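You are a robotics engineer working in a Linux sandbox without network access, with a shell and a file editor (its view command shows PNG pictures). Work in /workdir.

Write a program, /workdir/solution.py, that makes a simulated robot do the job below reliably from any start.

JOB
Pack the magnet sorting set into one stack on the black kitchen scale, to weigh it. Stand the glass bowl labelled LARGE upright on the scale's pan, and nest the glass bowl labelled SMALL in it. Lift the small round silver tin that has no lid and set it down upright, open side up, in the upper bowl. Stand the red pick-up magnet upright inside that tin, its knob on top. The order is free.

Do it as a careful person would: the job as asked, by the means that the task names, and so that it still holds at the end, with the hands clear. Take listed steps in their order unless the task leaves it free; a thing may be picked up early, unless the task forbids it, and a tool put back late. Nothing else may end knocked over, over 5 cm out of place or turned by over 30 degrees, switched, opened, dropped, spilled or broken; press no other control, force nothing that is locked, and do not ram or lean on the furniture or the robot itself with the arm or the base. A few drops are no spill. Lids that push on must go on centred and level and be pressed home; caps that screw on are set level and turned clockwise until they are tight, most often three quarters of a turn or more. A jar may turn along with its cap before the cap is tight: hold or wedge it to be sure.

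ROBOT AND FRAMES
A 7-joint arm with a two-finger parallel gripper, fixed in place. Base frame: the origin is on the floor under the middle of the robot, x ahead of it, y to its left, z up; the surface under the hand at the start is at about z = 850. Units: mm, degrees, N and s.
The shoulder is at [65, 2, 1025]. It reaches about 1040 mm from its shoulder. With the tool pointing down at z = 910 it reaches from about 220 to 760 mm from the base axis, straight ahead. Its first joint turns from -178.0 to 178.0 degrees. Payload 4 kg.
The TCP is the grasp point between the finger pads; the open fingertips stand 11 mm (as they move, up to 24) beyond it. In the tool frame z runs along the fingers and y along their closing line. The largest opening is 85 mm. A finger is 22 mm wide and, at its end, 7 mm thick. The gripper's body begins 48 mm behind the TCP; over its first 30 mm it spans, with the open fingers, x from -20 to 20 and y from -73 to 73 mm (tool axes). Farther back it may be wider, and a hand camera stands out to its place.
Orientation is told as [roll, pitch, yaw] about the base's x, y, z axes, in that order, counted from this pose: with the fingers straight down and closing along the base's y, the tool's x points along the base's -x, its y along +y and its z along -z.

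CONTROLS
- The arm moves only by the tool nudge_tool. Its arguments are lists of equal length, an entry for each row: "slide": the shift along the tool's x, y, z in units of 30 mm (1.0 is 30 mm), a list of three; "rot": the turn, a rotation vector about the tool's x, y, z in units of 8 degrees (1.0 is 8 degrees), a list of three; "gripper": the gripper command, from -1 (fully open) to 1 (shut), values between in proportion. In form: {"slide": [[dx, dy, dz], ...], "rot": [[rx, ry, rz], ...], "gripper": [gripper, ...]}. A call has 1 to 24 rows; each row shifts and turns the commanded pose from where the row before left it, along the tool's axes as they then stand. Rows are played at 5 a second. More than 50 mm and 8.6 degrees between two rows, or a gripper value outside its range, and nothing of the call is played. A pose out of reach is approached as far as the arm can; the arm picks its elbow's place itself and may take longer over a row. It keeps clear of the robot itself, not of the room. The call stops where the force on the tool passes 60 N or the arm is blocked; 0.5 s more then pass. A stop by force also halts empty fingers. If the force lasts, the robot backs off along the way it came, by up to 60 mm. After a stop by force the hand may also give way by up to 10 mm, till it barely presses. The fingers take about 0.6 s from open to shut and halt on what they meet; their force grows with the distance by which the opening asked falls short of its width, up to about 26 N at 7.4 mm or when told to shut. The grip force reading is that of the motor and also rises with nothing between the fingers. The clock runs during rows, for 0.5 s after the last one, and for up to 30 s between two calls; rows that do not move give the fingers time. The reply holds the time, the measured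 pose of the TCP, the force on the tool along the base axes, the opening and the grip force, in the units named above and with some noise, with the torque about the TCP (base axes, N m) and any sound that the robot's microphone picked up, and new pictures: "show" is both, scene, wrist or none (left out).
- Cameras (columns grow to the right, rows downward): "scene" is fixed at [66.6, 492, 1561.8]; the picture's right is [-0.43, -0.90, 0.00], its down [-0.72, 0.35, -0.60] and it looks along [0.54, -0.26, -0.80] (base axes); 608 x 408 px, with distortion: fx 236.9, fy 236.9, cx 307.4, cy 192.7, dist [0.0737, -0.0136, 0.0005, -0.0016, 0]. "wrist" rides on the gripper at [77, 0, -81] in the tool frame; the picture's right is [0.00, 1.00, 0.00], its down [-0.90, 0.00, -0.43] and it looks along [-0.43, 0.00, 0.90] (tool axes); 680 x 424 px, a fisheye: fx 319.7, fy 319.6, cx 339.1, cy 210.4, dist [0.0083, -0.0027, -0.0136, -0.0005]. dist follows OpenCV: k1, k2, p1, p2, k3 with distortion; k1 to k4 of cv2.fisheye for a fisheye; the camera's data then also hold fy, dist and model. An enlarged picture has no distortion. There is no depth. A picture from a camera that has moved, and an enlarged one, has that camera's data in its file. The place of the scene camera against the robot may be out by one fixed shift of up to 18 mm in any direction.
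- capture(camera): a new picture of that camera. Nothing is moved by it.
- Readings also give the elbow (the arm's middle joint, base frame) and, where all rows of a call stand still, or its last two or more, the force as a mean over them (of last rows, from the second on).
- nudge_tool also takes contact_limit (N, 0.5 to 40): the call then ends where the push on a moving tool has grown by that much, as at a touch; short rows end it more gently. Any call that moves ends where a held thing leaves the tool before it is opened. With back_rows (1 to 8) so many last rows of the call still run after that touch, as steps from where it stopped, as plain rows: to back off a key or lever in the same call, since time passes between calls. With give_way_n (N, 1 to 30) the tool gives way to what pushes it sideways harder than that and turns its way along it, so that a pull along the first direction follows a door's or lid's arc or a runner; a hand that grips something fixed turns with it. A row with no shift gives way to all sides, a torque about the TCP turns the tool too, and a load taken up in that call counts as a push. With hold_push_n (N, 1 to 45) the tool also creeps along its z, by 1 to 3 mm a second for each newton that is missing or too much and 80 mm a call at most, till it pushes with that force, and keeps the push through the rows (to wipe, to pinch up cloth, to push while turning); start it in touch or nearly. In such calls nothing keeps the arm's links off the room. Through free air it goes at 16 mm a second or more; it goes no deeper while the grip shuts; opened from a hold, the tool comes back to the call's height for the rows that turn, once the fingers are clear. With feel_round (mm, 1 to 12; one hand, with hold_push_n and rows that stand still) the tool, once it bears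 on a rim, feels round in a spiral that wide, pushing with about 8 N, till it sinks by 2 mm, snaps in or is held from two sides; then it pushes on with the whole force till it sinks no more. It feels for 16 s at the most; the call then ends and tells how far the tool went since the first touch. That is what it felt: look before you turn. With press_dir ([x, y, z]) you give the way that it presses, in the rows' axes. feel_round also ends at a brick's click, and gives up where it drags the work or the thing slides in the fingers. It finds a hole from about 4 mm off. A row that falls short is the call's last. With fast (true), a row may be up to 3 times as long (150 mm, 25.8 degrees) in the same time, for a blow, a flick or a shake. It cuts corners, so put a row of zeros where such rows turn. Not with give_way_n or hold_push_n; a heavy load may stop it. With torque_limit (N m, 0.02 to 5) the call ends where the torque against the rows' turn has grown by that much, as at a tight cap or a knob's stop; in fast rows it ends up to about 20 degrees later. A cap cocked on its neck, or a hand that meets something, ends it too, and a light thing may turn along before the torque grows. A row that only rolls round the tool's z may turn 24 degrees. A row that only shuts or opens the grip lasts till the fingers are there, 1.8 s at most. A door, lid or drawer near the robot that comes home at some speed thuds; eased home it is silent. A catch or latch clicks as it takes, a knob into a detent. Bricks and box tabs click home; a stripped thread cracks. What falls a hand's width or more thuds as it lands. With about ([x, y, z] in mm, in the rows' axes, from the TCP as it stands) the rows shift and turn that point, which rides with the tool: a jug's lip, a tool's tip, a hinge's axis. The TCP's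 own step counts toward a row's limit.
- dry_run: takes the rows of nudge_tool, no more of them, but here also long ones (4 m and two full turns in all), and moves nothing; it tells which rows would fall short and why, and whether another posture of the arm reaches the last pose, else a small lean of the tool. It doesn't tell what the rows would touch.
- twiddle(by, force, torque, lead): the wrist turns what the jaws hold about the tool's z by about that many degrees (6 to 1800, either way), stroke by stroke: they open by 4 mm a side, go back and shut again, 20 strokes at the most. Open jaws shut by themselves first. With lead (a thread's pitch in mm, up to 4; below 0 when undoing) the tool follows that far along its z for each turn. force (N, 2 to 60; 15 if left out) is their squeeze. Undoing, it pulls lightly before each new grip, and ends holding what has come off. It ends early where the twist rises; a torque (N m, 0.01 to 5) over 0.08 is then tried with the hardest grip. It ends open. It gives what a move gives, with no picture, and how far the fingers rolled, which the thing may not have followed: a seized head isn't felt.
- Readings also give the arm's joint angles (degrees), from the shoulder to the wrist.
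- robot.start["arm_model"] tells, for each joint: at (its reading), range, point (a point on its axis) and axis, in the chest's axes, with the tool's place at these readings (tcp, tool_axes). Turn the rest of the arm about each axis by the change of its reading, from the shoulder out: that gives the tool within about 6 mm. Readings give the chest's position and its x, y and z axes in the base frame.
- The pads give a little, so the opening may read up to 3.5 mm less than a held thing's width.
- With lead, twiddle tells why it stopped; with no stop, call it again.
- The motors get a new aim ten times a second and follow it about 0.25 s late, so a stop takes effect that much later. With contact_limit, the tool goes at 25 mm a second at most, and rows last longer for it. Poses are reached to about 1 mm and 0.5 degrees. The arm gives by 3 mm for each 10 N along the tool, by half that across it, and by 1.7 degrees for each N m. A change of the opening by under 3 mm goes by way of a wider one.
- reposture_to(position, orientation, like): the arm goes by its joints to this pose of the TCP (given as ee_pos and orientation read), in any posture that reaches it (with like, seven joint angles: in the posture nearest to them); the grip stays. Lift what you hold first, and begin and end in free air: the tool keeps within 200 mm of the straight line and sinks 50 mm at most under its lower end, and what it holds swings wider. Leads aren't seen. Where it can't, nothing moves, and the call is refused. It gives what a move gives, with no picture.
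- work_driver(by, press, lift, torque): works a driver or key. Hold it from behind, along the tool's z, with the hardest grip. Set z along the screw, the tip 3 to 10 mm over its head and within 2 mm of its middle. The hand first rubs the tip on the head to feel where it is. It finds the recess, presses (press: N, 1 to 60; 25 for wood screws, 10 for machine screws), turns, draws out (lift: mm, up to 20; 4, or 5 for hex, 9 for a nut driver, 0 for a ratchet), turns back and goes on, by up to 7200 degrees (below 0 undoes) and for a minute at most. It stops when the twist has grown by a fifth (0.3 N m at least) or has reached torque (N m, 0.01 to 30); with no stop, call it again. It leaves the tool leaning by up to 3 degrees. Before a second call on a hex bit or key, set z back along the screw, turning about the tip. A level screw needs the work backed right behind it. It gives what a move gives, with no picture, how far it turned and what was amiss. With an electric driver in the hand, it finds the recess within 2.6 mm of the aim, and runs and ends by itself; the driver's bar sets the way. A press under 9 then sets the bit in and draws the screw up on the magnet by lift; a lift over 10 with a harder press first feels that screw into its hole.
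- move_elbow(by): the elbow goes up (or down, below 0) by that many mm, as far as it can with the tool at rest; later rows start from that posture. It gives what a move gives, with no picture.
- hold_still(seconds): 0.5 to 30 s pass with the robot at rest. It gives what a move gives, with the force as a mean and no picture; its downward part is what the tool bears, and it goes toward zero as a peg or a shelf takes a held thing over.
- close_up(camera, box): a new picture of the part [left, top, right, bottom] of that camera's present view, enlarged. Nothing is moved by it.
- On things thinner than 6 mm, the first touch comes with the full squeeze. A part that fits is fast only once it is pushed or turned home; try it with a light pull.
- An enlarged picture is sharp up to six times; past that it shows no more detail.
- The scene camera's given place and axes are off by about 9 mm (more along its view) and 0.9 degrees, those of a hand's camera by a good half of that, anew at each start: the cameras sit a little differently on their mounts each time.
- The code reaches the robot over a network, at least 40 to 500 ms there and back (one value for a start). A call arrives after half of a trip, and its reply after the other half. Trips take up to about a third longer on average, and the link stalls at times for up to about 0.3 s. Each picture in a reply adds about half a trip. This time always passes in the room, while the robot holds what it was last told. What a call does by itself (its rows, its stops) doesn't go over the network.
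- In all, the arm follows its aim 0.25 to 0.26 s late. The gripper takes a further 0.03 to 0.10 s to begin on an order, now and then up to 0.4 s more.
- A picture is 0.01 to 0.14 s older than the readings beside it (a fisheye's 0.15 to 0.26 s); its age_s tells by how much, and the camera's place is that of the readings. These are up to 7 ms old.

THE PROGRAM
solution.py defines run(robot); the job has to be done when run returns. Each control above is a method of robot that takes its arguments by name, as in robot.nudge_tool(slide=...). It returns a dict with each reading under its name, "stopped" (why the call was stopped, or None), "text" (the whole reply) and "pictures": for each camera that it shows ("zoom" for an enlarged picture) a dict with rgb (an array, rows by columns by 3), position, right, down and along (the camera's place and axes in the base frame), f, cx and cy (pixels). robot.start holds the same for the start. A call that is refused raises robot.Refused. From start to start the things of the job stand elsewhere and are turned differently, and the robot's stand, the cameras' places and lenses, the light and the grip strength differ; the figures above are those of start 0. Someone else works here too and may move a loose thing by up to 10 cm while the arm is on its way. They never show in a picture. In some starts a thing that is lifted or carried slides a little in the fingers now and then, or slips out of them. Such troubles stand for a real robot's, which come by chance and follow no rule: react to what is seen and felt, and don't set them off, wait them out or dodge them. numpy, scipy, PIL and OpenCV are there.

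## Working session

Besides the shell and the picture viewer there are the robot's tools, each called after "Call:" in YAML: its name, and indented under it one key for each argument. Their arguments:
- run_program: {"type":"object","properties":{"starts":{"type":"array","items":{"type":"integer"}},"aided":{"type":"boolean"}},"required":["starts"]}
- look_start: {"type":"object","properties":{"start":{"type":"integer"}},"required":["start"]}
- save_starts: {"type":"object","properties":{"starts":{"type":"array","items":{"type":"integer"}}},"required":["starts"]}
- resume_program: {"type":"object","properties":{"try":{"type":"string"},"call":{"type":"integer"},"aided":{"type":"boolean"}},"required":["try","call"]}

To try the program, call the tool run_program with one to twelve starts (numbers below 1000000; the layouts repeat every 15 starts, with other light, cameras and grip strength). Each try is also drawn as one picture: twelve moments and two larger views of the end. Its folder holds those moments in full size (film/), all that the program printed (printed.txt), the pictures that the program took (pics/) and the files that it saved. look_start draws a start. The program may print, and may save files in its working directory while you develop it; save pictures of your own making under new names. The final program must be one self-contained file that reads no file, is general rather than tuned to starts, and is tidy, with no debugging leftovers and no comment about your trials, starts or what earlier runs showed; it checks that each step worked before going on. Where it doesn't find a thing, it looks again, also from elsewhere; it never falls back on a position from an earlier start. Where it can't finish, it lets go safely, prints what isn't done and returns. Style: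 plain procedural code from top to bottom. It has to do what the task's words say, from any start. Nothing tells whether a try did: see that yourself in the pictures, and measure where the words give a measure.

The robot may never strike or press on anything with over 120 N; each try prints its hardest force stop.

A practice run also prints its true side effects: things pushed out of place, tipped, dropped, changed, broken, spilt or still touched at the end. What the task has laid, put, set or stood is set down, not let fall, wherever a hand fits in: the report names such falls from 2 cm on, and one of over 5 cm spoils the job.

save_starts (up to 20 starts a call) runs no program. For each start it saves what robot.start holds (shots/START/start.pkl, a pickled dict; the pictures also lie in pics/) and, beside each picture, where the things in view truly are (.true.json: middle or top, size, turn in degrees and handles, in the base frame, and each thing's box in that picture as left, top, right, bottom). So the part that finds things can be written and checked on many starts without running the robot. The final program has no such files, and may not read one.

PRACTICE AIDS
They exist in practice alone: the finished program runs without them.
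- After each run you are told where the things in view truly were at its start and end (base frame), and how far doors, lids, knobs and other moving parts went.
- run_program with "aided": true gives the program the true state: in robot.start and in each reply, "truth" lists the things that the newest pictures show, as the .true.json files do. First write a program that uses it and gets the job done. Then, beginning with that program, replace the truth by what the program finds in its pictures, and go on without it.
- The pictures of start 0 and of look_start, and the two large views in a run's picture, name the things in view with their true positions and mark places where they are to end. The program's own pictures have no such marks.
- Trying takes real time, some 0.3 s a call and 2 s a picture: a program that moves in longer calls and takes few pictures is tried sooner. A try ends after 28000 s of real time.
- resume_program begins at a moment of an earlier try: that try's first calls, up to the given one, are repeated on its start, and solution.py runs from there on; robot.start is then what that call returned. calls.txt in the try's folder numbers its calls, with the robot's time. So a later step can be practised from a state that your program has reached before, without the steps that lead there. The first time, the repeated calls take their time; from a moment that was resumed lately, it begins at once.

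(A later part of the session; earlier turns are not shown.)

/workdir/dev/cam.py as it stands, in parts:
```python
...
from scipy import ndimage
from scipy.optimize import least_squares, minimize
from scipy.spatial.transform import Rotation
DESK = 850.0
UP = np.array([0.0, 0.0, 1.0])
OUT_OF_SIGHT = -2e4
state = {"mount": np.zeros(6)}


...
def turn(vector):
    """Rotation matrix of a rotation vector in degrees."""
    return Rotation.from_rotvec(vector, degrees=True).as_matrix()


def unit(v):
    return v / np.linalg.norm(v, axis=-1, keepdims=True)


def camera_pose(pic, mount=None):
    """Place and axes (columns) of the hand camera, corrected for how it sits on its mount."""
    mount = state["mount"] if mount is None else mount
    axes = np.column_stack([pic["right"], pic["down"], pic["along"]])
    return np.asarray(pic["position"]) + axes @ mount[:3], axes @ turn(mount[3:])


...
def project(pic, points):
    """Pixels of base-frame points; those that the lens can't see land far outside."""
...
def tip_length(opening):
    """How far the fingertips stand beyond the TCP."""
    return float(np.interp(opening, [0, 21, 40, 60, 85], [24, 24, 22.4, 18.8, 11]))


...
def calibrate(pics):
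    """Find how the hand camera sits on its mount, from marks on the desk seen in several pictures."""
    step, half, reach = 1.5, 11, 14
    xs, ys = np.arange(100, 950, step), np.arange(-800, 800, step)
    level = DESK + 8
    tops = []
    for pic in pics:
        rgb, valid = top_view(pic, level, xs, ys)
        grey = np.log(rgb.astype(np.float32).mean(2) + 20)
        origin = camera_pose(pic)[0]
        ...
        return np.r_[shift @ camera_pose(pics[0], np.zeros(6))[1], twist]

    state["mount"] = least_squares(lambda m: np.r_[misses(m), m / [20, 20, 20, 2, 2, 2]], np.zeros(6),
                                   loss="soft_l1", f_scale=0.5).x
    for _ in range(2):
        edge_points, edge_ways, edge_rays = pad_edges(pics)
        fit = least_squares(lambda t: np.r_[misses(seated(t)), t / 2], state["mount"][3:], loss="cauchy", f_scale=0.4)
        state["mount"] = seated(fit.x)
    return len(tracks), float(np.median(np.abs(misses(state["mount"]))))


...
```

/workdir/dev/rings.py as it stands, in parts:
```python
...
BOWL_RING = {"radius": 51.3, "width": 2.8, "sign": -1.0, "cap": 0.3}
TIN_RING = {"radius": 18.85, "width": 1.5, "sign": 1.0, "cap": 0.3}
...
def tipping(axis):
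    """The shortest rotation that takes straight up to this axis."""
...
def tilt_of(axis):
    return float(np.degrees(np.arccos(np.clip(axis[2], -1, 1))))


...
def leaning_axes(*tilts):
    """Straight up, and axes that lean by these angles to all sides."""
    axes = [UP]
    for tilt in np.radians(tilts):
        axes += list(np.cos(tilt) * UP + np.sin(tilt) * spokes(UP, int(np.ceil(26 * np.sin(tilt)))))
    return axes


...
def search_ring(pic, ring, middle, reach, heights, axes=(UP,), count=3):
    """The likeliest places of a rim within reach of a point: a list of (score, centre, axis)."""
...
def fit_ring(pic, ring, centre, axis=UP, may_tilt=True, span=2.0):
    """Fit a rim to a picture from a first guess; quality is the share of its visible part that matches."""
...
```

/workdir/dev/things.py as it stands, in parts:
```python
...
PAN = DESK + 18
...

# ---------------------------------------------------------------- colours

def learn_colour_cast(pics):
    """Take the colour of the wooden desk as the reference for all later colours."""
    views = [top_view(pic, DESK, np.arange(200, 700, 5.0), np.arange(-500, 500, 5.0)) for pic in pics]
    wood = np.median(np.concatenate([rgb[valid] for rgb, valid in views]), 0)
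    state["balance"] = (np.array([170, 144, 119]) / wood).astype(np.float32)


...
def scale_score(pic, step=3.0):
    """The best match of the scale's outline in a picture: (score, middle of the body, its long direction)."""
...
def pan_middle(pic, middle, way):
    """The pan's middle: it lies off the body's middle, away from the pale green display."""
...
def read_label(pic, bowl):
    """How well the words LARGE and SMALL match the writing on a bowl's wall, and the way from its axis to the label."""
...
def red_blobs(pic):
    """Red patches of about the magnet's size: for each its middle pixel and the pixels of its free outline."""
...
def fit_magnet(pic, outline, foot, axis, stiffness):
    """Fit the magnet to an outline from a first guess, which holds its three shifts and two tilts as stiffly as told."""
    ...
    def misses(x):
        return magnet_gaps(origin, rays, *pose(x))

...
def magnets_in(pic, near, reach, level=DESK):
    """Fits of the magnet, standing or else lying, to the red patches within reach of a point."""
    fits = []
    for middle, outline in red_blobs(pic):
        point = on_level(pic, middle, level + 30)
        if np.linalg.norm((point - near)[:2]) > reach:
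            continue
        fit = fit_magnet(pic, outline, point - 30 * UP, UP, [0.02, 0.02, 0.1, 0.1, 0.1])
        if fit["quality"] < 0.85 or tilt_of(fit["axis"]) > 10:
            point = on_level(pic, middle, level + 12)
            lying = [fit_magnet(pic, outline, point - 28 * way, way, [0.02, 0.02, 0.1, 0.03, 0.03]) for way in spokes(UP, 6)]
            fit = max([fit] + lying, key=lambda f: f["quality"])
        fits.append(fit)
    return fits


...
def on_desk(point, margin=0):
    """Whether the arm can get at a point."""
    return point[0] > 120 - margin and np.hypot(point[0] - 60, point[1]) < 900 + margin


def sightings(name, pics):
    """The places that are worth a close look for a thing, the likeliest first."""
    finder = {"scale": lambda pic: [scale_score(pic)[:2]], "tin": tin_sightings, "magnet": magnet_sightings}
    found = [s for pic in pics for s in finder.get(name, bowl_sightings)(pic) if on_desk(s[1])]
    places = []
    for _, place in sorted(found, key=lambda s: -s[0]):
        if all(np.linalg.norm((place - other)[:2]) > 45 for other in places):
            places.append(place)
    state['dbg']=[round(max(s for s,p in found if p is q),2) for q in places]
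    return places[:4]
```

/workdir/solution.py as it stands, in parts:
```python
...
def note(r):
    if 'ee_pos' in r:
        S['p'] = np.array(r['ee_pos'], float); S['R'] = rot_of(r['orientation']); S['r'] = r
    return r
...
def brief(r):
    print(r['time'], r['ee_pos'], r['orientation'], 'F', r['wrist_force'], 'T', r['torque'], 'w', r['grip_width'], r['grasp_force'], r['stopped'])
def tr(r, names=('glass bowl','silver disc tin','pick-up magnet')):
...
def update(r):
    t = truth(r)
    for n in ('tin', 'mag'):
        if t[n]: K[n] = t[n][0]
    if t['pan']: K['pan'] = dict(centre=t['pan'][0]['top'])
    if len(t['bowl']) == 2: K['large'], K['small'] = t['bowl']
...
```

```bash
cd /workdir/dev; python3 - <<'E'
s=open('things.py').read()
a=s.index("def sightings(")
s=s[:a]+'''def sightings(name, pics):
    """The places that are worth a close look for a thing, the likeliest first."""
    finder = {"scale": lambda pic: [scale_score(pic)[:2]], "tin": tin_sightings, "magnet": magnet_sightings}
    found = [s for pic in pics for s in finder.get(name, bowl_sightings)(pic) if s[0] > 0.58 and on_desk(s[1])]
    middle = known["scale"]["centre"] if "scale" in known else state["tcp"]
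    places = []
    for _, place in sorted(found, key=lambda s: apart(s[1], middle) / 2000 - s[0]):
        if all(apart(place, other) > 45 for other in places):
            places.append(place)
    return places[:4]
'''
s=s.replace("if np.linalg.norm((point - near)[:2]) > reach:","if apart(point, near) > reach:")
s=s.replace("np.hypot(point[0] - 60, point[1]) < 900 + margin","apart(point, SHOULDER) < 900 + margin")
open('things.py','w').write(s)
s=open('cam.py').read()
s=s.replace('state = {"mount": np.zeros(6)}\n','SHOULDER = np.array([60.0, 0.0, 1025.0])\nstate = {"mount": np.zeros(6)}\nknown = {}\n')
s=s.replace('def camera_pose(','''def apart(a, b):
    """Distance between two points as seen from above."""
    return float(np.hypot(a[0] - b[0], a[1] - b[1]))


def camera_pose(''')
s=s.replace('    return len(tracks), float(np.median(np.abs(misses(state["mount"]))))\n','')
s=s.replace("import least_squares, minimize","import least_squares")
open('cam.py','w').write(s)
E
cat > job.py <<'E'
from things import *

DOWN = np.diag([-1.0, 1.0, -1.0])
WRIST_BEHIND_TCP, WRIST_REACH = 309.5, 710.0
CLEAR_Z = DESK + 160
STACK = ["LARGE", "SMALL", "tin", "magnet"]
BOWL = {"radius": 53, "below": 55, "above": 1, "swept": 75, "open": 30, "held": (2, 10), "loose": 20, "zoom": 70}
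SHAPES = {
    "LARGE": dict(BOWL, overlap=23),
    "SMALL": dict(BOWL, overlap=20),
    "tin": {"radius": 20, "below": 18.7, "above": 0.3, "swept": 45, "open": 60, "held": (34, 44), "loose": 47, "zoom": 38,
            "overlap": 11.5},
    "magnet": {"radius": 13, "below": 0, "above": 45, "swept": 30, "open": 46, "held": (15, 25), "loose": 34, "zoom": 42,
               "overlap": 17},
}
# x, y, z, yaw and pitch of the hand
CENTRAL_VIEWS = [(430, 120, 1200, 90, 0), (430, 220, 1220, 90, -22), (480, 0, 1220, 180, 22),
                 (430, -220, 1220, -90, -22), (430, -50, 1200, -90, 0), (430, 150, 1200, -90, 10)]
OUTER_VIEWS = [(480, -480, 1055, -120, 0), (480, 480, 1055, -60, 0), (330, -280, 1060, -130, 0),
               (330, 280, 1060, -50, 0), (600, -150, 1080, -100, 0), (600, 200, 1080, -75, 0)]


# ---------------------------------------------------------------- moving the hand

def note(reply):
    """Keep the readings of a reply."""
    state["tcp"] = np.array(reply["ee_pos"], float)
    state["tool"] = Rotation.from_euler("xyz", reply["orientation"], degrees=True).as_matrix() @ DOWN
    state["opening"] = reply["grip_width"]
    return reply


def heading(point):
    return float(np.degrees(np.arctan2(point[1] - SHOULDER[1], point[0] - SHOULDER[0])))


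def level_way(angle):
    return np.array([np.cos(np.radians(angle)), np.sin(np.radians(angle)), 0.0])


def leaning(toward, lean):
    """The unit vector that leans from straight up toward a heading."""
    return np.cos(np.radians(lean)) * UP + np.sin(np.radians(lean)) * level_way(toward)


def hand(back, yaw):
    """Tool axes, from the way from the fingers back to the wrist and the yaw."""
    return tipping(back) @ turn([0, 0, yaw]) @ DOWN


def yaw_of(position, tool):
    """The tool's yaw, counted so that it never runs through the last joint's stop."""
    flat = tipping(-tool[:, 2]).T @ tool @ DOWN
    return heading(position) + (np.degrees(np.arctan2(flat[1, 0], flat[0, 0])) - heading(position)) % 360


def in_reach(position, tool):
    return np.linalg.norm(position - WRIST_BEHIND_TCP * tool[:, 2] - SHOULDER) < WRIST_REACH


def glide(robot, position, tool, step, **options):
    """Move in a straight line; false if the move was stopped."""
    start, last = state["tcp"], (state["tcp"], state["tool"])
    backs, yaws = (-state["tool"][:, 2], -tool[:, 2]), (yaw_of(*last), yaw_of(position, tool))
    swing = abs(yaws[1] - yaws[0]) + np.degrees(np.arccos(np.clip(backs[0] @ backs[1], -1, 1)))
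    count = int(np.ceil(max(np.linalg.norm(position - start) / step, swing / min(7.5, 2 + step / 5), 1)))
    slides, turns = [], []
    for t in np.arange(1, count + 1) / count:
        pose = start + t * (position - start), hand(unit((1 - t) * backs[0] + t * backs[1]), (1 - t) * yaws[0] + t * yaws[1])
        slides.append((last[1].T @ (pose[0] - last[0]) / 30).tolist())
        turns.append((Rotation.from_matrix(last[1].T @ pose[1]).as_rotvec(degrees=True) / 8).tolist())
        last = pose
    for k in range(0, count, 24):
        rows = slides[k:k + 24]
        if note(robot.nudge_tool(slide=rows, rot=turns[k:k + 24], gripper=[state["grip"]] * len(rows), **options))["stopped"]:
            return False
    return True


def move(robot, position, tool=None, step=40, within=6.0, **options):
    """Move and correct; true if the TCP got there."""
    tool = state["tool"] if tool is None else tool
    for _ in range(3):
        if not glide(robot, position, tool, step, **options):
            return False
        if np.linalg.norm(state["tcp"] - position) < within:
            return True
    return np.linalg.norm(state["tcp"] - position) < within + 2


def reposture(robot, position, tool):
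    """Go to a pose with the elbow up and the joints far from their stops."""
    like = [heading(position), 15, 0, 75, 0, 90, yaw_of(position, tool) - heading(position) - 180]
    orientation = Rotation.from_matrix(tool @ DOWN).as_euler("xyz", degrees=True)
    try:
        note(robot.reposture_to(position=position.tolist(), orientation=orientation.tolist(), like=like))
    except robot.Refused:
        return False
    return True


def rise(robot):
    """Draw the empty hand back along its fingers, then up till it clears all things of the set."""
    if state["tcp"][2] < CLEAR_Z - 50:
        move(robot, state["tcp"] - 30 * state["tool"][:, 2], step=15)
    if state["tcp"][2] < CLEAR_Z - 10:
        above = np.r_[state["tcp"][:2], CLEAR_Z]
        while not in_reach(above, state["tool"]):
            above = above - 5 * level_way(heading(above))
        move(robot, above)


def fly(robot, position, tool):
    """Take the empty hand to a pose well above the desk."""
    rise(robot)
    return move(robot, position, tool) or reposture(robot, position, tool)


def set_grip(robot, width):
    """Open the fingers to a width; 0 shuts them with the full force."""
    state["grip"] = float(np.clip(1 - width / 42.7, -1, 1))
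    note(robot.nudge_tool(slide=[[0, 0, 0]], rot=[[0, 0, 0]], gripper=[state["grip"]]))


def view_pose(view):
    x, y, z, yaw, pitch = view
    return np.array([x, y, z], float), hand(leaning(yaw, pitch), yaw)


def look_pose(point, distance, lean=0, twist=0):
    """The hand pointing at a point from a distance, leaning as far as the reach demands."""
    for more in range(0, 45, 3):
        back = leaning(heading(point), -lean - more)
        position = point + distance * back
        tool = hand(back, heading(point) - 90 + twist)
        if in_reach(position + 8 * UP, tool):
            break
    return position, tool


# ---------------------------------------------------------------- taking pictures

def with_hand(pic):
    return dict(pic, tcp=state["tcp"], tool=state["tool"], opening=state["opening"])


def snap(robot):
    """A picture of the hand camera, taken once the arm has settled."""
    reply = note(robot.nudge_tool(slide=[[0, 0, 0]], rot=[[0, 0, 0]], gripper=[state["grip"]], show="wrist"))
    return with_hand(reply["pictures"]["wrist"])


def enlarged(robot, pic, point, radius):
    """A close-up of what lies within a radius of a point; the picture itself if the point is out of view."""
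    size = np.array(pic["rgb"].shape[1::-1])
    middle = project(pic, point)
    half = max(20.0, radius * pic["f"] / np.linalg.norm(point - camera_pose(pic)[0]))
    if np.any(middle < 0) or np.any(middle > size):
        return pic
    box = np.r_[np.maximum(middle - half, 0), np.minimum(middle + half, size)]
    return with_hand(robot.close_up(camera="wrist", box=box.astype(int).tolist())["pictures"]["zoom"])


def close_view(robot, pic, name, thing):
    shape = SHAPES[name]
    return enlarged(robot, pic, thing["centre"] + thing["axis"] * shape["above"] / 2, shape["zoom"])


def survey(robot):
    """Look over the desk, and learn the camera's seat and colours from those pictures."""
    set_grip(robot, 90)
    reposture(robot, *view_pose(CENTRAL_VIEWS[0]))
    state["survey"] = []
    for view in CENTRAL_VIEWS:
        fly(robot, *view_pose(view))
        state["survey"].append(snap(robot))
    calibrate(state["survey"])
    learn_colour_cast(state["survey"])


# ---------------------------------------------------------------- finding things

def ring_of(name):
    return TIN_RING if name == "tin" else BOWL_RING


def refit(pic, name, thing, reach=6, heights=(0,), tilts=()):
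    """Measure a thing anew that is expected near a known pose; None if it isn't seen there."""
    if name == "magnet":
        middle = project(pic, thing["centre"] + 28 * thing["axis"])
        blobs = sorted(red_blobs(pic), key=lambda blob: np.linalg.norm(blob[0] - middle))[:1]
        fits = [fit_magnet(pic, outline, thing["centre"], thing["axis"], [0.1] * 5) for _, outline in blobs]
    else:
        axes = [tipping(thing["axis"]) @ axis for axis in leaning_axes(*tilts)]
        guesses = search_ring(pic, ring_of(name), thing["centre"], reach, thing["centre"][2] + np.array(heights), axes, 2)
        fits = [fit_ring(pic, ring_of(name), centre, axis) for _, centre, axis in guesses]
    fits = [fit for fit in fits if fit["quality"] > 0.55 and apart(fit["centre"], thing["centre"]) < reach + 4
            and min(heights) - 6 < fit["centre"][2] - thing["centre"][2] < max(heights) + 6]
    return max(fits, key=lambda fit: fit["quality"], default=None)


def rough_fits(pic, name, near):
    """Poses of things like this one within a hand's breadth or so of a point, the best first."""
    if name == "magnet":
        fits = magnets_in(pic, near, 150)
    else:
        heights = DESK + SHAPES[name]["below"] + np.array([0, 6, 12, 18, 27, 36, 44])
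        fits = []
        for axes in ([UP], leaning_axes(12, 24)):
            if not any(fit["quality"] > 0.8 for fit in fits):
                guesses = search_ring(pic, ring_of(name), near, 125, heights, axes, 4)
                fits += [fit_ring(pic, ring_of(name), centre, axis) for _, centre, axis in guesses]
                fits = [fit for fit in fits if not is_other_bowl(name, fit)]
    return sorted([fit for fit in fits if fit["quality"] > 0.45], key=lambda fit: -fit["quality"])


def is_other_bowl(name, fit):
    other = known.get({"LARGE": "SMALL", "SMALL": "LARGE"}.get(name))
    return other is not None and np.linalg.norm(other["centre"] - fit["centre"]) < 7


def word_on(robot, pic, bowl):
    """The word on a bowl's label; if it can't be read from here, the label is looked at face on."""
    for last_try in (False, True):
        scores, way = read_label(pic, bowl)
        word = max(scores, key=scores.get)
        if scores[word] > 0.68 and scores[word] - min(scores.values()) > 0.12:
            return word
        if not last_try:
            camera_side = np.degrees(np.arctan2(-way[1], -way[0]))
            twist = (camera_side + 180 - heading(bowl["centre"])) % 360 - 270
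            fly(robot, *look_pose(bowl["centre"], 100, twist=np.clip(twist, -240, 60)))
            pic = close_view(robot, snap(robot), "LARGE", bowl)
    return None


def inspect(robot, name, place):
    """Look closely at and around a place; true if the thing is there, and then its pose is known."""
    if name == "scale":
        return inspect_scale(robot, place)
    for _ in range(3):
        fly(robot, *look_pose(np.r_[place[:2], DESK + 50], 125, lean=10 if name in ("LARGE", "SMALL") else 0))
        pic = snap(robot)
        fits = rough_fits(pic, name, place)
        if not fits or apart(fits[0]["centre"], place) < 30:
            break
        place = fits[0]["centre"]
    for rough in fits[:2]:
        zoom = close_view(robot, pic, name, rough)
        fit = refit(zoom, name, rough, heights=(-6, 0, 6))
        if fit is None or fit["quality"] < 0.7:
            continue
        if name in ("LARGE", "SMALL"):
            other = "SMALL" if name == "LARGE" else "LARGE"
            word = word_on(robot, zoom, fit)
            if word == other and other not in state["done"]:
                known[other] = fit
            if word == other or (word is None and other not in known):
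                return False
        known[name] = fit
        return True
    return False


def see_scale(pic, near, least=0.6):
    """Update the pan's place from a picture; true if the scale is seen near a point."""
    score, middle, way = scale_score(pic)
    if score < least or apart(middle, near) > 140:
        return False
    known["scale"] = {"centre": pan_middle(pic, middle, way), "axis": UP}
    return True


def inspect_scale(robot, place):
    for _ in range(2):
        fly(robot, *look_pose(np.r_[place[:2], PAN], 185))
        if not see_scale(snap(robot), place):
            return False
        if apart(known["scale"]["centre"], place) < 35:
            break
        place = known["scale"]["centre"]
    return True


def find(robot, name):
    """Look where a thing was last seen, then where the survey suggests, then over the desk from all sides."""
    if name in known and inspect(robot, name, known[name]["centre"]):
        return True
    last = known.pop(name, None)
    if last is None and any(inspect(robot, name, place) for place in sightings(name, state["survey"])):
        return True
    near = (last or known.get("scale") or {"centre": state["tcp"]})["centre"]
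    tried = []
    for view in sorted(CENTRAL_VIEWS + OUTER_VIEWS, key=lambda view: apart(view, near)):
        fly(robot, *view_pose(view))
        for place in sightings(name, [snap(robot)]):
            if sum(apart(place, other) < 30 for other in tried) < 2:
                tried.append(place)
                if inspect(robot, name, place):
                    return True
    return False


# ---------------------------------------------------------------- picking up

def obstacles(name):
    """The other things of the set as upright cylinders: middle, radius and top."""
    found = []
    for other in STACK:
        if other != name and other in known:
            thing, shape = known[other], SHAPES[other]
            slant = np.sin(np.radians(min(tilt_of(thing["axis"]), 90)))
            middle = thing["centre"] + thing["axis"] * shape["above"] / 2
            top = max(thing["centre"][2], (thing["centre"] + shape["above"] * thing["axis"])[2]) + slant * shape["radius"]
            found.append((middle, shape["radius"] + slant * shape["above"] / 2, top))
    return found


def grasp_pose(name, thing, azimuth, lean):
    """The hand on a thing: across the tin or the magnet's knob, or astride a bowl's wall, closing along the azimuth."""
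    shape, axis = SHAPES[name], thing["axis"]
    tool = tipping(axis) @ hand(leaning(azimuth, -lean), azimuth - 90)
    point = thing["centre"] + shape["above"] * axis
    if name in ("LARGE", "SMALL"):
        point = point - 50.8 * tipping(axis) @ level_way(azimuth)
    return point + tool[:, 2] * (shape["overlap"] - tip_length(shape["held"][1] - 4)), tool


def hand_clearance(name, position, tool, opening):
    """The least gap between the fingers and the other things."""
    half, tip = opening / 2, tip_length(opening)
    outline = [(half + 8, tip), (half + 14, tip - 25), (half + 26, tip - 36), (half / 2 + 56, -46)]
    points = position + np.array([(x, side * y, z) for x in (-13, 13) for side in (-1, 1) for y, z in outline]) @ tool.T
    gaps = [max(apart(point, middle) - radius, point[2] - top) for point in points for middle, radius, top in obstacles(name)]
    return min(gaps, default=100.0)


def choose_grasp(name, thing, avoid=()):
    """The azimuth and lean of a grasp that is in reach, clear of other things and easy on the arm."""
    def cost(grasp):
        position, tool = grasp_pose(name, thing, *grasp)
        reached = in_reach(position, tool) and in_reach(position - 45 * tool[:, 2], tool)
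        return (abs(grasp[0] - ahead) + 6 * grasp[1] + 2 * tilt_of(-tool[:, 2]) + 1000 * (not reached)
                + 12 * max(0.0, 15 - hand_clearance(name, position, tool, SHAPES[name]["open"]))
                + sum(60 * (abs(grasp[0] - azimuth) < 20) for azimuth in avoid))

    ahead = heading(thing["centre"])
    leans = (13, 20, 28) if name in ("LARGE", "SMALL") else (0,)
    return min([(ahead + twist, lean) for twist in range(-135, 61, 15) for lean in leans], key=cost)


def holds(name):
    low, high = SHAPES[name]["held"]
    return low < state["opening"] < high


def still_there(robot, name):
    """Look whether a thing lies where it is believed to, and refine its pose."""
    fit = refit(close_view(robot, snap(robot), name, known[name]), name, known[name])
    return fit if fit is not None and np.linalg.norm(fit["centre"] - known[name]["centre"]) < 6 else None


def pick(robot, name):
    """Go down to a thing that has just been found and grip it; true if it is in the fingers."""
    grasp = choose_grasp(name, known[name], state["missed"][name])
    position, tool = grasp_pose(name, known[name], *grasp)
    set_grip(robot, SHAPES[name]["open"])
    rise(robot)
    if not move(robot, position - 45 * tool[:, 2], tool, step=25, within=1.5) or not still_there(robot, name):
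        return False
    if not move(robot, position, tool, step=5, within=1.0, contact_limit=4):
        state["missed"][name].append(grasp[0])
        return False
    if not still_there(robot, name):
        return False
    off_centre = (position - state["tcp"]) @ tool[:, 1]
    state["held"] = {"centre": (known[name]["centre"] - off_centre * tool[:, 1] - state["tcp"]) @ state["tool"],
                     "axis": known[name]["axis"] @ state["tool"]}
    set_grip(robot, 0)
    if not holds(name):
        state["missed"][name].append(grasp[0])
        let_go(robot, name)
        return False
    return True


# ---------------------------------------------------------------- carrying and setting down

def held_pose():
    """Where the held thing is now."""
    return {"centre": state["tcp"] + state["tool"] @ state["held"]["centre"], "axis": state["tool"] @ state["held"]["axis"]}


def foot_of(name, thing):
    return thing["centre"] - SHAPES[name]["below"] * thing["axis"]


def upright_pose(name, foot, twist=0):
    """The pose of the hand that makes the held thing stand upright on this point."""
    tool = hand(UP, heading(foot) - 90 + twist)
    tool = tipping(tool @ state["held"]["axis"]).T @ tool
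    return foot + SHAPES[name]["below"] * UP - tool @ state["held"]["centre"], tool


def carry_height(name, start, end):
    """How high a thing's foot has to be to pass over all that lies along a straight way."""
    way = np.linspace(start, end, 60)
    tops = [top for middle, radius, top in obstacles(name)
            if min(apart(point, middle) for point in way) < radius + SHAPES[name]["swept"] + 12]
    return max([PAN + 6] + tops) + 12


def carry(robot, name, goal):
    """Carry the held thing over a point: no higher than needed, so it goes up to the stack's height only next to it."""
    start = foot_of(name, held_pose())
    stand_off = BOWL["radius"] + SHAPES[name]["swept"] + 16
    stops = [goal + (start - goal) * stand_off / apart(start, goal)] if apart(start, goal) > stand_off + 20 else []
    for stop in stops + [goal]:
        foot = foot_of(name, held_pose())
        height = max(carry_height(name, foot, stop) + 0.4 * tilt_of(held_pose()["axis"]), foot[2])
        if height > foot[2] + 2 and not (glide(robot, state["tcp"] + (height - foot[2]) * UP, state["tool"], 10) and holds(name)):
            return False
        if not (glide(robot, *upright_pose(name, np.r_[stop[:2], height]), 20) and holds(name)):
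            return False
    return True


def track_held(robot, pic, name):
    """Measure how the held thing lies in the fingers, and take that over if it has slid."""
    expected = held_pose()
    fit = refit(close_view(robot, pic, name, expected), name, expected, 12, (-12, -8, -4, 0, 4), (8, 16))
    if fit is None:
        return
    swing = np.degrees(np.arccos(np.clip(fit["axis"] @ expected["axis"], -1, 1)))
    if np.linalg.norm(fit["centre"] - expected["centre"]) > (4.5 if name in ("LARGE", "SMALL") else 2.5) or swing > 5:
        state["held"] = {"centre": (fit["centre"] - state["tcp"]) @ state["tool"], "axis": fit["axis"] @ state["tool"]}


def seat_of(name):
    """Where a thing's foot is to stand on the stack."""
    under = known[(["scale"] + STACK)[STACK.index(name)]]
    return under["centre"] + {"LARGE": 0, "SMALL": -40, "tin": -49.5, "magnet": -14.5}[name] * under["axis"]


def base_unmoved(robot, pic, name):
    """Whether the thing on which the held one is to stand is still seen in its place."""
    if name == "LARGE":
        return see_scale(pic, known["scale"]["centre"], least=0.4)
    under = STACK[STACK.index(name) - 1]
    fit = refit(close_view(robot, pic, under, known[under]), under, known[under])
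    if fit is not None and under == "tin":
        known[under] = dict(known[under], centre=np.r_[fit["centre"][:2], known[under]["centre"][2]])
    return fit is not None


def lower(robot, name, seat):
    """Lower the held thing till it touches; gives how far above its seat that was."""
    position, tool = upright_pose(name, seat)
    depth = position[2] - 8
    if name == "SMALL":
        tips = [tool[2] @ [x, y, tip_length(0)] for x in (-11, 11) for y in (-10, 10)]
        depth = max(depth, known["LARGE"]["centre"][2] + 2.5 - min(tips)) if apart(seat, known["LARGE"]["centre"]) < 20 else depth
    glide(robot, np.r_[position[:2], depth], tool, 2, contact_limit=3)
    return state["tcp"][2] - max(position[2], depth)


def let_go(robot, name):
    """Open the fingers just enough and draw them away."""
    known[name] = held_pose()
    state["held"] = None
    set_grip(robot, SHAPES[name]["loose"])
    rise(robot)


def set_down(robot, name, foot):
    """Set the held thing down on a free place."""
    if carry(robot, name, foot) and move(robot, *upright_pose(name, foot + 14 * UP), step=10):
        lower(robot, name, foot - 12 * UP)


def put_on_stack(robot, name):
    """Carry the held thing to the stack and set it down there; it goes back to its old place if that can't be done."""
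    origin = foot_of(name, held_pose())
    if not carry(robot, name, seat_of(name)):
        return
    pic = snap(robot)
    if holds(name) and base_unmoved(robot, pic, name):
        for _ in range(3):
            track_held(robot, pic, name)
            height = max(foot_of(name, held_pose())[2], seat_of(name)[2] + 22)
            move(robot, *upright_pose(name, np.r_[seat_of(name)[:2], height]), step=15, within=1.5)
            move(robot, *upright_pose(name, seat_of(name) + 22 * UP), step=10, within=1.5, contact_limit=4)
            pic = snap(robot)
            if not holds(name):
                return
            track_held(robot, pic, name)
            if name == "magnet":
                base_unmoved(robot, pic, name)
            move(robot, *upright_pose(name, seat_of(name) + 21 * UP), step=5, within=0.8, contact_limit=4)
            if lower(robot, name, seat_of(name)) < (4.5 if name == "magnet" else 9) or not holds(name):
                return
            move(robot, state["tcp"] + 25 * UP, step=10)
            pic = snap(robot)
    if holds(name):
        set_down(robot, name, origin)


# ---------------------------------------------------------------- the job

def check_stack(robot):
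    """Look at the scale and list the things that stand on it as they should, from the bottom up."""
    state["done"] = []
    fly(robot, *look_pose(known["scale"]["centre"], 175))
    pic = snap(robot)
    if not see_scale(pic, known["scale"]["centre"], least=0.5):
        if not find(robot, "scale"):
            return
        pic = snap(robot)
    pan = known["scale"]["centre"]
    zoom = enlarged(robot, pic, pan + 60 * UP, 95)
    lower_bowl = refit(zoom, "LARGE", {"centre": pan + 55 * UP, "axis": UP}, 40)
    upper_bowl = refit(zoom, "SMALL", {"centre": pan + 72 * UP, "axis": UP}, 40, (-2, 2))
    if lower_bowl is not None and tilt_of(lower_bowl["axis"]) < 6:
        known["LARGE"] = dict(lower_bowl, axis=UP)
    elif upper_bowl is None:
        return
    state["done"].append("LARGE")
    if upper_bowl is None or tilt_of(upper_bowl["axis"]) > 6 or apart(upper_bowl["centre"], known["LARGE"]["centre"]) > 7:
        return
    known["SMALL"] = dict(upper_bowl, axis=UP)
    state["done"].append("SMALL")
    zoom = enlarged(robot, pic, seat_of("tin") + 25 * UP, 45)
    tin = refit(zoom, "tin", {"centre": seat_of("tin") + SHAPES["tin"]["below"] * UP, "axis": UP}, 10, (-3, 0, 3))
    if tin is None or tilt_of(tin["axis"]) > 8:
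        return
    known["tin"] = dict(tin, axis=UP)
    state["done"].append("tin")
    magnet = refit(zoom, "magnet", {"centre": seat_of("magnet"), "axis": UP}, 3)
    if magnet is not None and tilt_of(magnet["axis"]) < 8:
        known["magnet"] = magnet
        state["done"].append("magnet")


def build_stack(robot):
    survey(robot)
    if not find(robot, "scale"):
        return
    for name in STACK[::-1]:
        if name not in known:
            find(robot, name)
    for _ in range(16):
        if len(state["done"]) == len(STACK):
            return
        name = STACK[len(state["done"])]
        if not find(robot, name):
            print(f"Could not find: {name}")
            return
        if pick(robot, name):
            put_on_stack(robot, name)
            if not holds(name):
                print(f"Slipped out of the fingers: {name}")
            let_go(robot, name)
            check_stack(robot)


def run(robot):
    known.clear()
    state.update(mount=np.zeros(6), grip=-1.0, held=None, done=[], missed={name: [] for name in STACK})
    note(robot.start)
    build_stack(robot)
    fly(robot, *view_pose(CENTRAL_VIEWS[-1]))
    missing = STACK[len(state["done"]):]
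    print("Not on the stack: " + ", ".join(missing) if missing else "The set stands in one stack on the scale.")
E
cat > dbg.py <<'E'


# ======== development logging
import pickle, time, sys, traceback
LOG = []
np.set_printoptions(precision=1, suppress=True, linewidth=200)
TR = {}
def _truth(reply):
    T = reply.get("truth")
    if not T: return
    state["truth"] = T
    b = [t for t in T if t["name"] == "glass bowl"]
    if len(b) == 2: TR["LARGE"], TR["SMALL"] = b
    for t in T:
        for k, n in (("tin", "silver disc tin"), ("magnet", "pick-up magnet"), ("scale", "kitchen scale pan")):
            if t["name"] == n: TR[k] = t
def _ts(name):
    t = TR.get(name)
    return "" if t is None else "TRUE %s tilt %s" % (t.get("centre", t.get("top")), t.get("tilt"))
def _mid(name, f):
    if f is None: return "None"
    h = {"tin": -9.3, "magnet": 22.3, "scale": 0}.get(name, -27)
    return "%s tilt %.0f q %.2f" % (f["centre"] + h * f["axis"], tilt_of(f["axis"]), f.get("quality", 0))
DEPTH = [0]
def P(*a): print("%6.1f" % state.get("t", 0), " " * DEPTH[0], *a, file=OUT); OUT.flush()
_note = note
def note(reply):
    state["t"] = reply.get("time", 0)
    if reply.get("stopped"): P("stopped:", reply["stopped"][:60], reply["ee_pos"], reply["wrist_force"], "w", reply["grip_width"])
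    if "short" in reply.get("text", "") or "reach" in reply.get("text", ""): P("TEXT", reply["text"][:300].replace("\n", " | "))
    if reply.get("pictures"): _truth(reply)
    return _note(reply)
def _keep(pic, kind):
    q = {k: v for k, v in pic.items() if k not in ("free", "rgb")}
    q["jpg"] = cv2.imencode(".jpg", pic["rgb"], [cv2.IMWRITE_JPEG_QUALITY, 97, cv2.IMWRITE_JPEG_SAMPLING_FACTOR, cv2.IMWRITE_JPEG_SAMPLING_FACTOR_444])[1]
    LOG.append(dict(pic=q, kind=kind, truth=state.get("truth"), known={k: dict(v) for k, v in known.items()}, held=state.get("held"),
                    by=[f.name for f in traceback.extract_stack() if f.name[0] != "_" and f.name != "wrapped"][-5:-1]))
    pic["n"] = len(LOG) - 1
    return pic
_snap, _enl = snap, enlarged
def snap(robot): return _keep(_snap(robot), "wide")
def enlarged(robot, pic, point, radius): return _keep(_enl(robot, pic, point, radius), "zoom")
def _wrap(fn, before=None, after=None):
    f = globals()[fn]
    def wrapped(*a, **k):
        if before: P(fn, before(*a)); DEPTH[0] += 1
        try: r = f(*a, **k)
        finally:
            if before: DEPTH[0] -= 1
        if after: P(fn + " ->", after(r, *a))
        return r
    globals()[fn] = wrapped
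_wrap("refit", None, lambda r, pic, name, *a: "#%s %s %s %s" % (pic.get("n"), name, _mid(name, r), _ts(name)))
_wrap("rough_fits", None, lambda r, pic, name, *a: "#%s %s %s" % (pic.get("n"), name, [_mid(name, f) for f in r[:3]]))
_wrap("read_label", None, lambda r, *a: {k: round(v, 2) for k, v in r[0].items()})
_wrap("sightings", None, lambda r, name, *a: (name, r))
_wrap("scale_score", None, lambda r, pic, *a: "#%s %.2f %s" % (pic.get("n"), r[0], r[1]))
_wrap("find", lambda r, n: n, lambda r, rb, n: (r, _mid(n, known.get(n)), _ts(n)))
_wrap("pick", lambda r, n: n, lambda r, rb, n: (r, state["opening"]))
_wrap("choose_grasp", None, lambda r, n, t, *a: (r[0] - heading(t["centre"]), r[1]))
_wrap("carry", None, lambda r, rb, n, g: (r, state["tcp"], state["opening"]))
_wrap("track_held", None, lambda r, rb, p, n: _mid(n, held_pose()))
_wrap("put_on_stack", lambda r, n: n)
_wrap("set_down", lambda r, n, f: (n, f))
_wrap("lower", None, lambda r, rb, n, s: "%.1f seat %s" % (r, s))
_wrap("check_stack", lambda r: "", lambda r, rb: state["done"])
_wrap("reposture", None, lambda r, *a: r)
for _f in globals().get("EXTRA", []): _wrap(_f, lambda *a: "", lambda r, *a: r)
_run = run
def run(robot):
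    global OUT
    OUT = open("out.txt", "w")
    try: _run(robot)
    except Exception:
        traceback.print_exc(file=OUT); raise
    finally:
        OUT.flush(); pickle.dump(dict(log=LOG, mount=state["mount"], balance=state.get("balance")), open("log.pkl", "wb"))
E
cat > build.py <<'E'
import re,sys
parts=[open(f'/workdir/dev/{n}.py').read() for n in ('cam','rings','things','job')]
parts=[re.sub(r'^from (cam|rings|things) import \*\n','',p,flags=re.M) for p in parts]
head,body=[],[]
for p in parts:
    k=p.index('# -------'); head.append(p[:k].strip()); body.append(p[k:].strip())
src='"""Stack the magnet sorting set on the kitchen scale: LARGE bowl, SMALL bowl, open tin, pick-up magnet."""\n'+'\n\n'.join(head)+'\n\n\n'+'\n\n\n'.join(body)+'\n'
for a in sys.argv[1:]: src+=open(f'/workdir/dev/{a}.py').read()
open('/workdir/solution.py','w').write(src); compile(src,'s','exec'); print(len(src.splitlines()),'lines')
E
python3 build.py dbg
```

```text
1182 lines
```

Call:
run_program:
  starts: [3]
  aided: true

```text
start 3: the program ran to its end; ended at 241 s after 166 calls; force stops 0; side effects: none; picture: runs/011_start3/film.png
truly, at the start (base frame, mm): glass bowl middle [731.0, 240.0, 890.0], turned -90.0 degrees; kitchen scale pan top [368.0, 415.0, 868.0], turned -90.0 degrees; glass bowl middle [499.0, -34.0, 890.0], turned -90.0 degrees; silver disc tin middle [542.0, 142.0, 871.0], turned 85.0 degrees; pick-up magnet middle [341.0, 86.0, 872.0], turned 72.0 degrees; plywood base board middle [619.0, 105.0, 856.0], turned -85.0 degrees; kitchen scale tare button middle [264.0, 360.0, 869.0], slid to -0.0 (shut 0.0, open 2.0); tied cable bundle middle [607.0, -132.0, 861.0], turned -90.0 degrees; kitchen scale middle [350.0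, 415.0, 859.0], turned -90.0 degrees
truly, at the end (base frame, mm): glass bowl middle [368.0, 413.0, 896.0], turned -54.0 degrees; kitchen scale pan top [368.0, 415.0, 868.0], turned -90.0 degrees; glass bowl middle [368.0, 413.0, 911.0], turned -32.0 degrees; silver disc tin middle [367.0, 415.0, 897.0], turned 120.0 degrees; pick-up magnet middle [367.0, 417.0, 915.0], turned 109.0 degrees; plywood base board middle [619.0, 105.0, 856.0], turned -85.0 degrees; kitchen scale tare button middle [264.0, 360.0, 869.0], slid to -0.0 (shut 0.0, open 2.0); kitchen scale middle [350.0, 415.0, 859.0], turned -90.0 degrees
truly, parts that move: kitchen scale tare button slides from 0 (shut) to 2 (open) mm: -0 at the start, -0 to -0 on the way, -0 at the end; bend of the ribbon cable turns from -80 (shut) to 80 (open) degrees: 0 at the start, 0 to 0 on the way, 0 at the end; bend of the ribbon cable turns from -80 (shut) to 80 (open) degrees: 0 at the start, 0 to 0 on the way, 0 at the end; bend of the ribbon cable turns from -80 (shut) to 80 (open) degrees: 0 at the start, 0 to 0 on the way, 0 at the end; bend of the ribbon cable turns from -80 (shut) to 80 (open) degrees: 0.1 at the start, 0.1 to 0.1 on the way, 0.1 at the end; bend of the ribbon cable turns from -80 (shut) to 80 (open) degrees: 0.1 at the start, 0.1 to 0.1 on the way, 0.1 at the end; bend of the ribbon cable turns from -80 (shut) to 80 (open) degrees: -0 at the start, -0 to -0 on the way, -0 at the end; blue binder clip jaw turns from 0 (shut) to 38 (open) degrees: -0 at the start, -0 to -0 on the way, -0 at the end
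The set stands in one stack on the scale.
```

```bash
cd /workdir; cut -c1-210 runs/011_start3/out.txt; du -sh runs/011_start3; df -h . | tail -1
```

```text
  14.1  reposture -> True
  36.0  find scale
  36.0   scale_score -> #0 0.78 [351. 414. 868.]
  36.0   scale_score -> #1 0.80 [351. 414. 868.]
  36.0   scale_score -> #2 0.56 [351. 414. 868.]
  36.0   scale_score -> #3 0.42 [ 474. -612.  868.]
  36.0   scale_score -> #4 0.35 [ 75.  15. 868.]
  36.0   scale_score -> #5 0.34 [ 75. 108. 868.]
  36.0   sightings -> ('scale', [array([351., 414., 868.])])
  45.4   scale_score -> #6 0.82 [351. 417. 868.]
  45.4  find -> (True, '[369. 417. 868.] tilt 0 q 0.00', 'TRUE [368.0, 415.0, 868.0] tilt None')
  45.4  find magnet
  45.4   sightings -> ('magnet', [array([339.9,  87.3, 847. ])])
  52.6   rough_fits -> #7 magnet ['[341.9  86.1 871.2] tilt 1 q 0.94']
  52.6   refit -> #8 magnet [342.4  87.1 873.9] tilt 1 q 1.00 TRUE [341.0, 86.0, 872.0] tilt 0
  52.6  find -> (True, '[342.4  87.1 873.9] tilt 1 q 1.00', 'TRUE [341.0, 86.0, 872.0] tilt 0')
  52.6  find tin
  52.6   sightings -> ('tin', [array([544., 146., 875.])])
  56.8   rough_fits -> #9 tin ['[542.6 143.5 873.5] tilt 1 q 0.93']
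  56.8   refit -> #10 tin [543.2 143.  873. ] tilt 0 q 1.00 TRUE [542.0, 142.0, 871.0] tilt 0
  56.8  find -> (True, '[543.2 143.  873. ] tilt 0 q 1.00', 'TRUE [542.0, 142.0, 871.0] tilt 0')
  56.8  find SMALL
  56.8   sightings -> ('SMALL', [array([733.4, 243.4, 917. ]), array([500.2, -32.9, 917. ])])
  60.4   rough_fits -> #11 SMALL ['[732.1 241.1 891.1] tilt 1 q 1.00']
  60.4   refit -> #12 SMALL [732.3 240.9 891.2] tilt 2 q 1.00 TRUE [499.0, -34.0, 890.0] tilt 0
  60.4   read_label -> {'LARGE': 0.92, 'SMALL': 0.58}
  64.7   rough_fits -> #13 SMALL ['[500.3 -33.1 891. ] tilt 1 q 1.00', '[ 652.6 -146.1  881. ] tilt 17 q 0.49']
  64.7   refit -> #14 SMALL [500.5 -33.4 891.3] tilt 1 q 1.00 TRUE [499.0, -34.0, 890.0] tilt 0
  64.7   read_label -> {'LARGE': 0.5, 'SMALL': 0.87}
  64.7  find -> (True, '[500.5 -33.4 891.3] tilt 1 q 1.00', 'TRUE [499.0, -34.0, 890.0] tilt 0')
  64.7  find LARGE
  69.8   rough_fits -> #15 LARGE ['[732.4 241.1 890.9] tilt 1 q 1.00']
  69.8   refit -> #16 LARGE [732.5 241.  891.3] tilt 2 q 1.00 TRUE [731.0, 240.0, 890.0] tilt 0
  69.8   read_label -> {'LARGE': 0.92, 'SMALL': 0.59}
  69.8  find -> (True, '[732.5 241.  891.3] tilt 2 q 1.00', 'TRUE [731.0, 240.0, 890.0] tilt 0')
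  69.8  pick LARGE
  69.8   choose_grasp -> (0.0, 13)
  75.0   refit -> #18 LARGE [733.1 240.7 891.5] tilt 2 q 1.00 TRUE [731.0, 240.0, 890.0] tilt 0
  81.2   refit -> #20 LARGE [732.7 240.9 891.7] tilt 2 q 0.95 TRUE [731.0, 240.0, 890.0] tilt 0
  82.9  pick -> (True, 5.2)
  82.9  put_on_stack LARGE
  89.7   carry -> (True, array([339.5, 376.3, 945.9]), 5.2)
  90.6   scale_score -> #21 0.51 [351. 414. 868.]
  90.6   refit -> #22 LARGE [367.3 417.8 917.8] tilt 2 q 0.99 TRUE [368.0, 417.0, 915.0] tilt 2
  90.6   track_held -> [369.2 417.6 916.1] tilt 0 q 0.00
  94.7   refit -> #24 LARGE [366.2 414.  920.5] tilt 2 q 0.99 TRUE [367.0, 414.0, 917.0] tilt 2
  94.7   track_held -> [368.3 413.9 918.3] tilt 0 q 0.00
  99.0   stopped: stopped in row 11: the force on the tool changed by as much  [338.7, 372.8, 927.4] [-0.9, 0.1, -1.3] w 5.2
  99.0   lower -> 2.2 seat [369. 414. 868.]
 102.6  check_stack 
 104.7   scale_score -> #25 0.63 [351. 417. 868.]
 104.7   refit -> #26 LARGE [369.1 413.8 894.8] tilt 3 q 0.85 TRUE [367.0, 413.0, 896.0] tilt 0
 104.7   refit -> #26 SMALL None TRUE [499.0, -34.0, 890.0] tilt 0
 104.7  check_stack -> ['LARGE']
 104.7  find SMALL
 110.3   rough_fits -> #27 SMALL ['[500.7 -33.2 890.7] tilt 1 q 1.00', '[ 601.7 -173.   822.4] tilt 11 q 0.56', '[ 546.7 -117.7  889.3] tilt 36 q 0.51']
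 110.3   refit -> #28 SMALL [500.9 -33.3 891.3] tilt 2 q 1.00 TRUE [499.0, -34.0, 890.0] tilt 0
 110.3   read_label -> {'LARGE': 0.51, 'SMALL': 0.87}
 110.3  find -> (True, '[500.9 -33.3 891.3] tilt 2 q 1.00', 'TRUE [499.0, -34.0, 890.0] tilt 0')
 110.3  pick SMALL
 110.3   choose_grasp -> (0.0, 13)
 115.3   refit -> #30 SMALL [501.  -34.2 891.5] tilt 3 q 0.88 TRUE [499.0, -34.0, 890.0] tilt 0
 120.4   refit -> #32 SMALL [501.9 -35.1 891.7] tilt 4 q 0.90 TRUE [499.0, -34.0, 890.0] tilt 0
 122.2  pick -> (True, 4.9)
 122.2  put_on_stack SMALL
 131.0   carry -> (True, array([336.9, 372. , 994.2]), 4.9)
 131.9   refit -> #34 LARGE [370.4 415.2 898. ] tilt 3 q 0.86 TRUE [367.0, 413.0, 896.0] tilt 0
 131.9   refit -> #35 SMALL [364.7 411.6 968. ] tilt 1 q 0.95 TRUE [367.0, 413.0, 963.0] tilt 1
 131.9   track_held -> [364.7 411.6 968. ] tilt 1 q 0.00
 137.7   refit -> #37 SMALL [369.7 415.1 930.1] tilt 1 q 0.99 TRUE [371.0, 415.0, 926.0] tilt 1
 137.7   track_held -> [368.2 413.7 932. ] tilt 0 q 0.00
 143.3   stopped: stopped in row 3: the force on the tool changed by as much a [338.7, 373.7, 948.8] [0.4, -0.3, 0.4] w 4.9
 143.3   lower -> -1.3 seat [367.6 413.7 881.8]
 146.7  check_stack 
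 148.9   scale_score -> #38 0.59 [351. 417. 868.]
 148.9   refit -> #39 LARGE [368.7 405.7 900. ] tilt 13 q 0.68 TRUE [368.0, 413.0, 896.0] tilt 0
 148.9   refit -> #39 SMALL [369.8 415.7 916.1] tilt 3 q 0.79 TRUE [368.0, 413.0, 912.0] tilt 3
 148.9   refit -> #40 tin None TRUE [542.0, 142.0, 871.0] tilt 0
 148.9  check_stack -> ['LARGE', 'SMALL']
 148.9  find tin
 153.8   rough_fits -> #41 tin ['[542.4 143.4 872.8] tilt 0 q 0.91']
 153.8   refit -> #42 tin [543.  143.  872.7] tilt 0 q 1.00 TRUE [542.0, 142.0, 871.0] tilt 0
 153.8  find -> (True, '[543.  143.  872.7] tilt 0 q 1.00', 'TRUE [542.0, 142.0, 871.0] tilt 0')
 153.8  pick tin
 153.8   choose_grasp -> (0.0, 0)
 158.2   refit -> #44 tin [543.1 143.3 872.4] tilt 0 q 1.00 TRUE [542.0, 142.0, 871.0] tilt 0
 163.3   refit -> #46 tin [542.8 142.9 871.8] tilt 1 q 1.00 TRUE [542.0, 142.0, 871.0] tilt 0
 165.0  pick -> (True, 40.4)
 165.0  put_on_stack tin
 173.5   carry -> (True, array([368.3, 416.6, 985. ]), 40.4)
 174.4   refit -> #48 SMALL [369.5 414.2 913.9] tilt 3 q 0.88 TRUE [368.0, 413.0, 912.0] tilt 3
 174.4   refit -> #49 tin [367.4 418.8 966.9] tilt 4 q 0.88 TRUE [369.0, 416.0, 964.0] tilt 0
 174.4   track_held -> [367.4 418.8 966.9] tilt 4 q 0.00
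 179.4   refit -> #51 tin [370.6 414.6 922. ] tilt 3 q 1.00 TRUE [370.0, 413.0, 922.0] tilt 4
 179.4   track_held -> [370.6 414.6 922. ] tilt 3 q 0.00
 185.8   stopped: stopped in row 15: the force on the tool changed by as much  [365.5, 414.2, 921.3] [0.5, -0.8, 0.6] w 40.4
 185.8   lower -> -3.9 seat [368.6 415.2 893.5]
 189.5  check_stack 
 191.4   scale_score -> #52 0.64 [351. 417. 868.]
 191.4   refit -> #53 LARGE None TRUE [368.0, 413.0, 896.0] tilt 0
 191.4   refit -> #53 SMALL [370.2 413.7 911.4] tilt 4 q 0.74 TRUE [368.0, 413.0, 911.0] tilt 2
 191.4   refit -> #54 tin [367.1 415.6 899.4] tilt 2 q 1.00 TRUE [366.0, 414.0, 898.0] tilt 2
 191.4   refit -> #54 magnet None TRUE [341.0, 86.0, 872.0] tilt 0
 191.4  check_stack -> ['LARGE', 'SMALL', 'tin']
 191.4  find magnet
 197.2   rough_fits -> #55 magnet ['[342.4  85.8 870.5] tilt 1 q 0.94']
 197.2   refit -> #56 magnet [342.6  86.9 874. ] tilt 1 q 1.00 TRUE [341.0, 86.0, 872.0] tilt 0
 197.2  find -> (True, '[342.6  86.9 874. ] tilt 1 q 1.00', 'TRUE [341.0, 86.0, 872.0] tilt 0')
 197.2  pick magnet
 197.2   choose_grasp -> (0.0, 0)
 203.6   refit -> #58 magnet [342.   87.6 874.9] tilt 1 q 1.00 TRUE [341.0, 86.0, 872.0] tilt 0
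 207.9   refit -> #60 magnet [342.   87.8 874.1] tilt 2 q 0.94 TRUE [341.0, 86.0, 872.0] tilt 0
 209.7  pick -> (True, 20.9)
 209.7  put_on_stack magnet
 218.2   carry -> (True, array([ 367.3,  414.5, 1002.5]), 20.9)
 219.2   refit -> #62 tin [367.5 415.4 898.2] tilt 5 q 0.78 TRUE [366.0, 414.0, 898.0] tilt 2
 219.2   refit -> #63 magnet [367.4 416.3 972.6] tilt 1 q 0.87 TRUE [367.0, 414.0, 971.0] tilt 1
 219.2   track_held -> [367.4 414.  972.8] tilt 0 q 0.00
 224.9   refit -> #65 magnet [367.6 418.4 938.6] tilt 1 q 0.87 TRUE [367.0, 416.0, 937.0] tilt 1
 224.9   track_held -> [367.6 416.  938.8] tilt 0 q 0.00
 224.9   refit -> #66 tin [366.9 415.6 898.4] tilt 4 q 0.79 TRUE [366.0, 414.0, 898.0] tilt 2
 231.2   stopped: stopped in row 14: the force on the tool changed by as much  [367.0, 416.6, 946.0] [0.3, -0.7, 0.7] w 20.9
 231.2   lower -> -0.3 seat [366.7 416.3 894.2]
 234.6  check_stack 
 236.5   scale_score -> #67 0.56 [351. 417. 868.]
 236.5   refit -> #68 LARGE [364.7 408.1 898. ] tilt 12 q 0.57 TRUE [368.0, 413.0, 896.0] tilt 0
 236.5   refit -> #68 SMALL [369.3 416.3 914.8] tilt 3 q 0.85 TRUE [368.0, 413.0, 911.0] tilt 1
 236.5   refit -> #69 tin [367.5 416.1 899. ] tilt 3 q 0.83 TRUE [367.0, 415.0, 897.0] tilt 1
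 236.5   refit -> #69 magnet [367.4 418.4 917.5] tilt 0 q 1.00 TRUE [367.0, 417.0, 915.0] tilt 1
 236.5  check_stack -> ['LARGE', 'SMALL', 'tin', 'magnet']
46M	runs/011_start3
/dev/vda        252G  3.0G   79G   4% /
```

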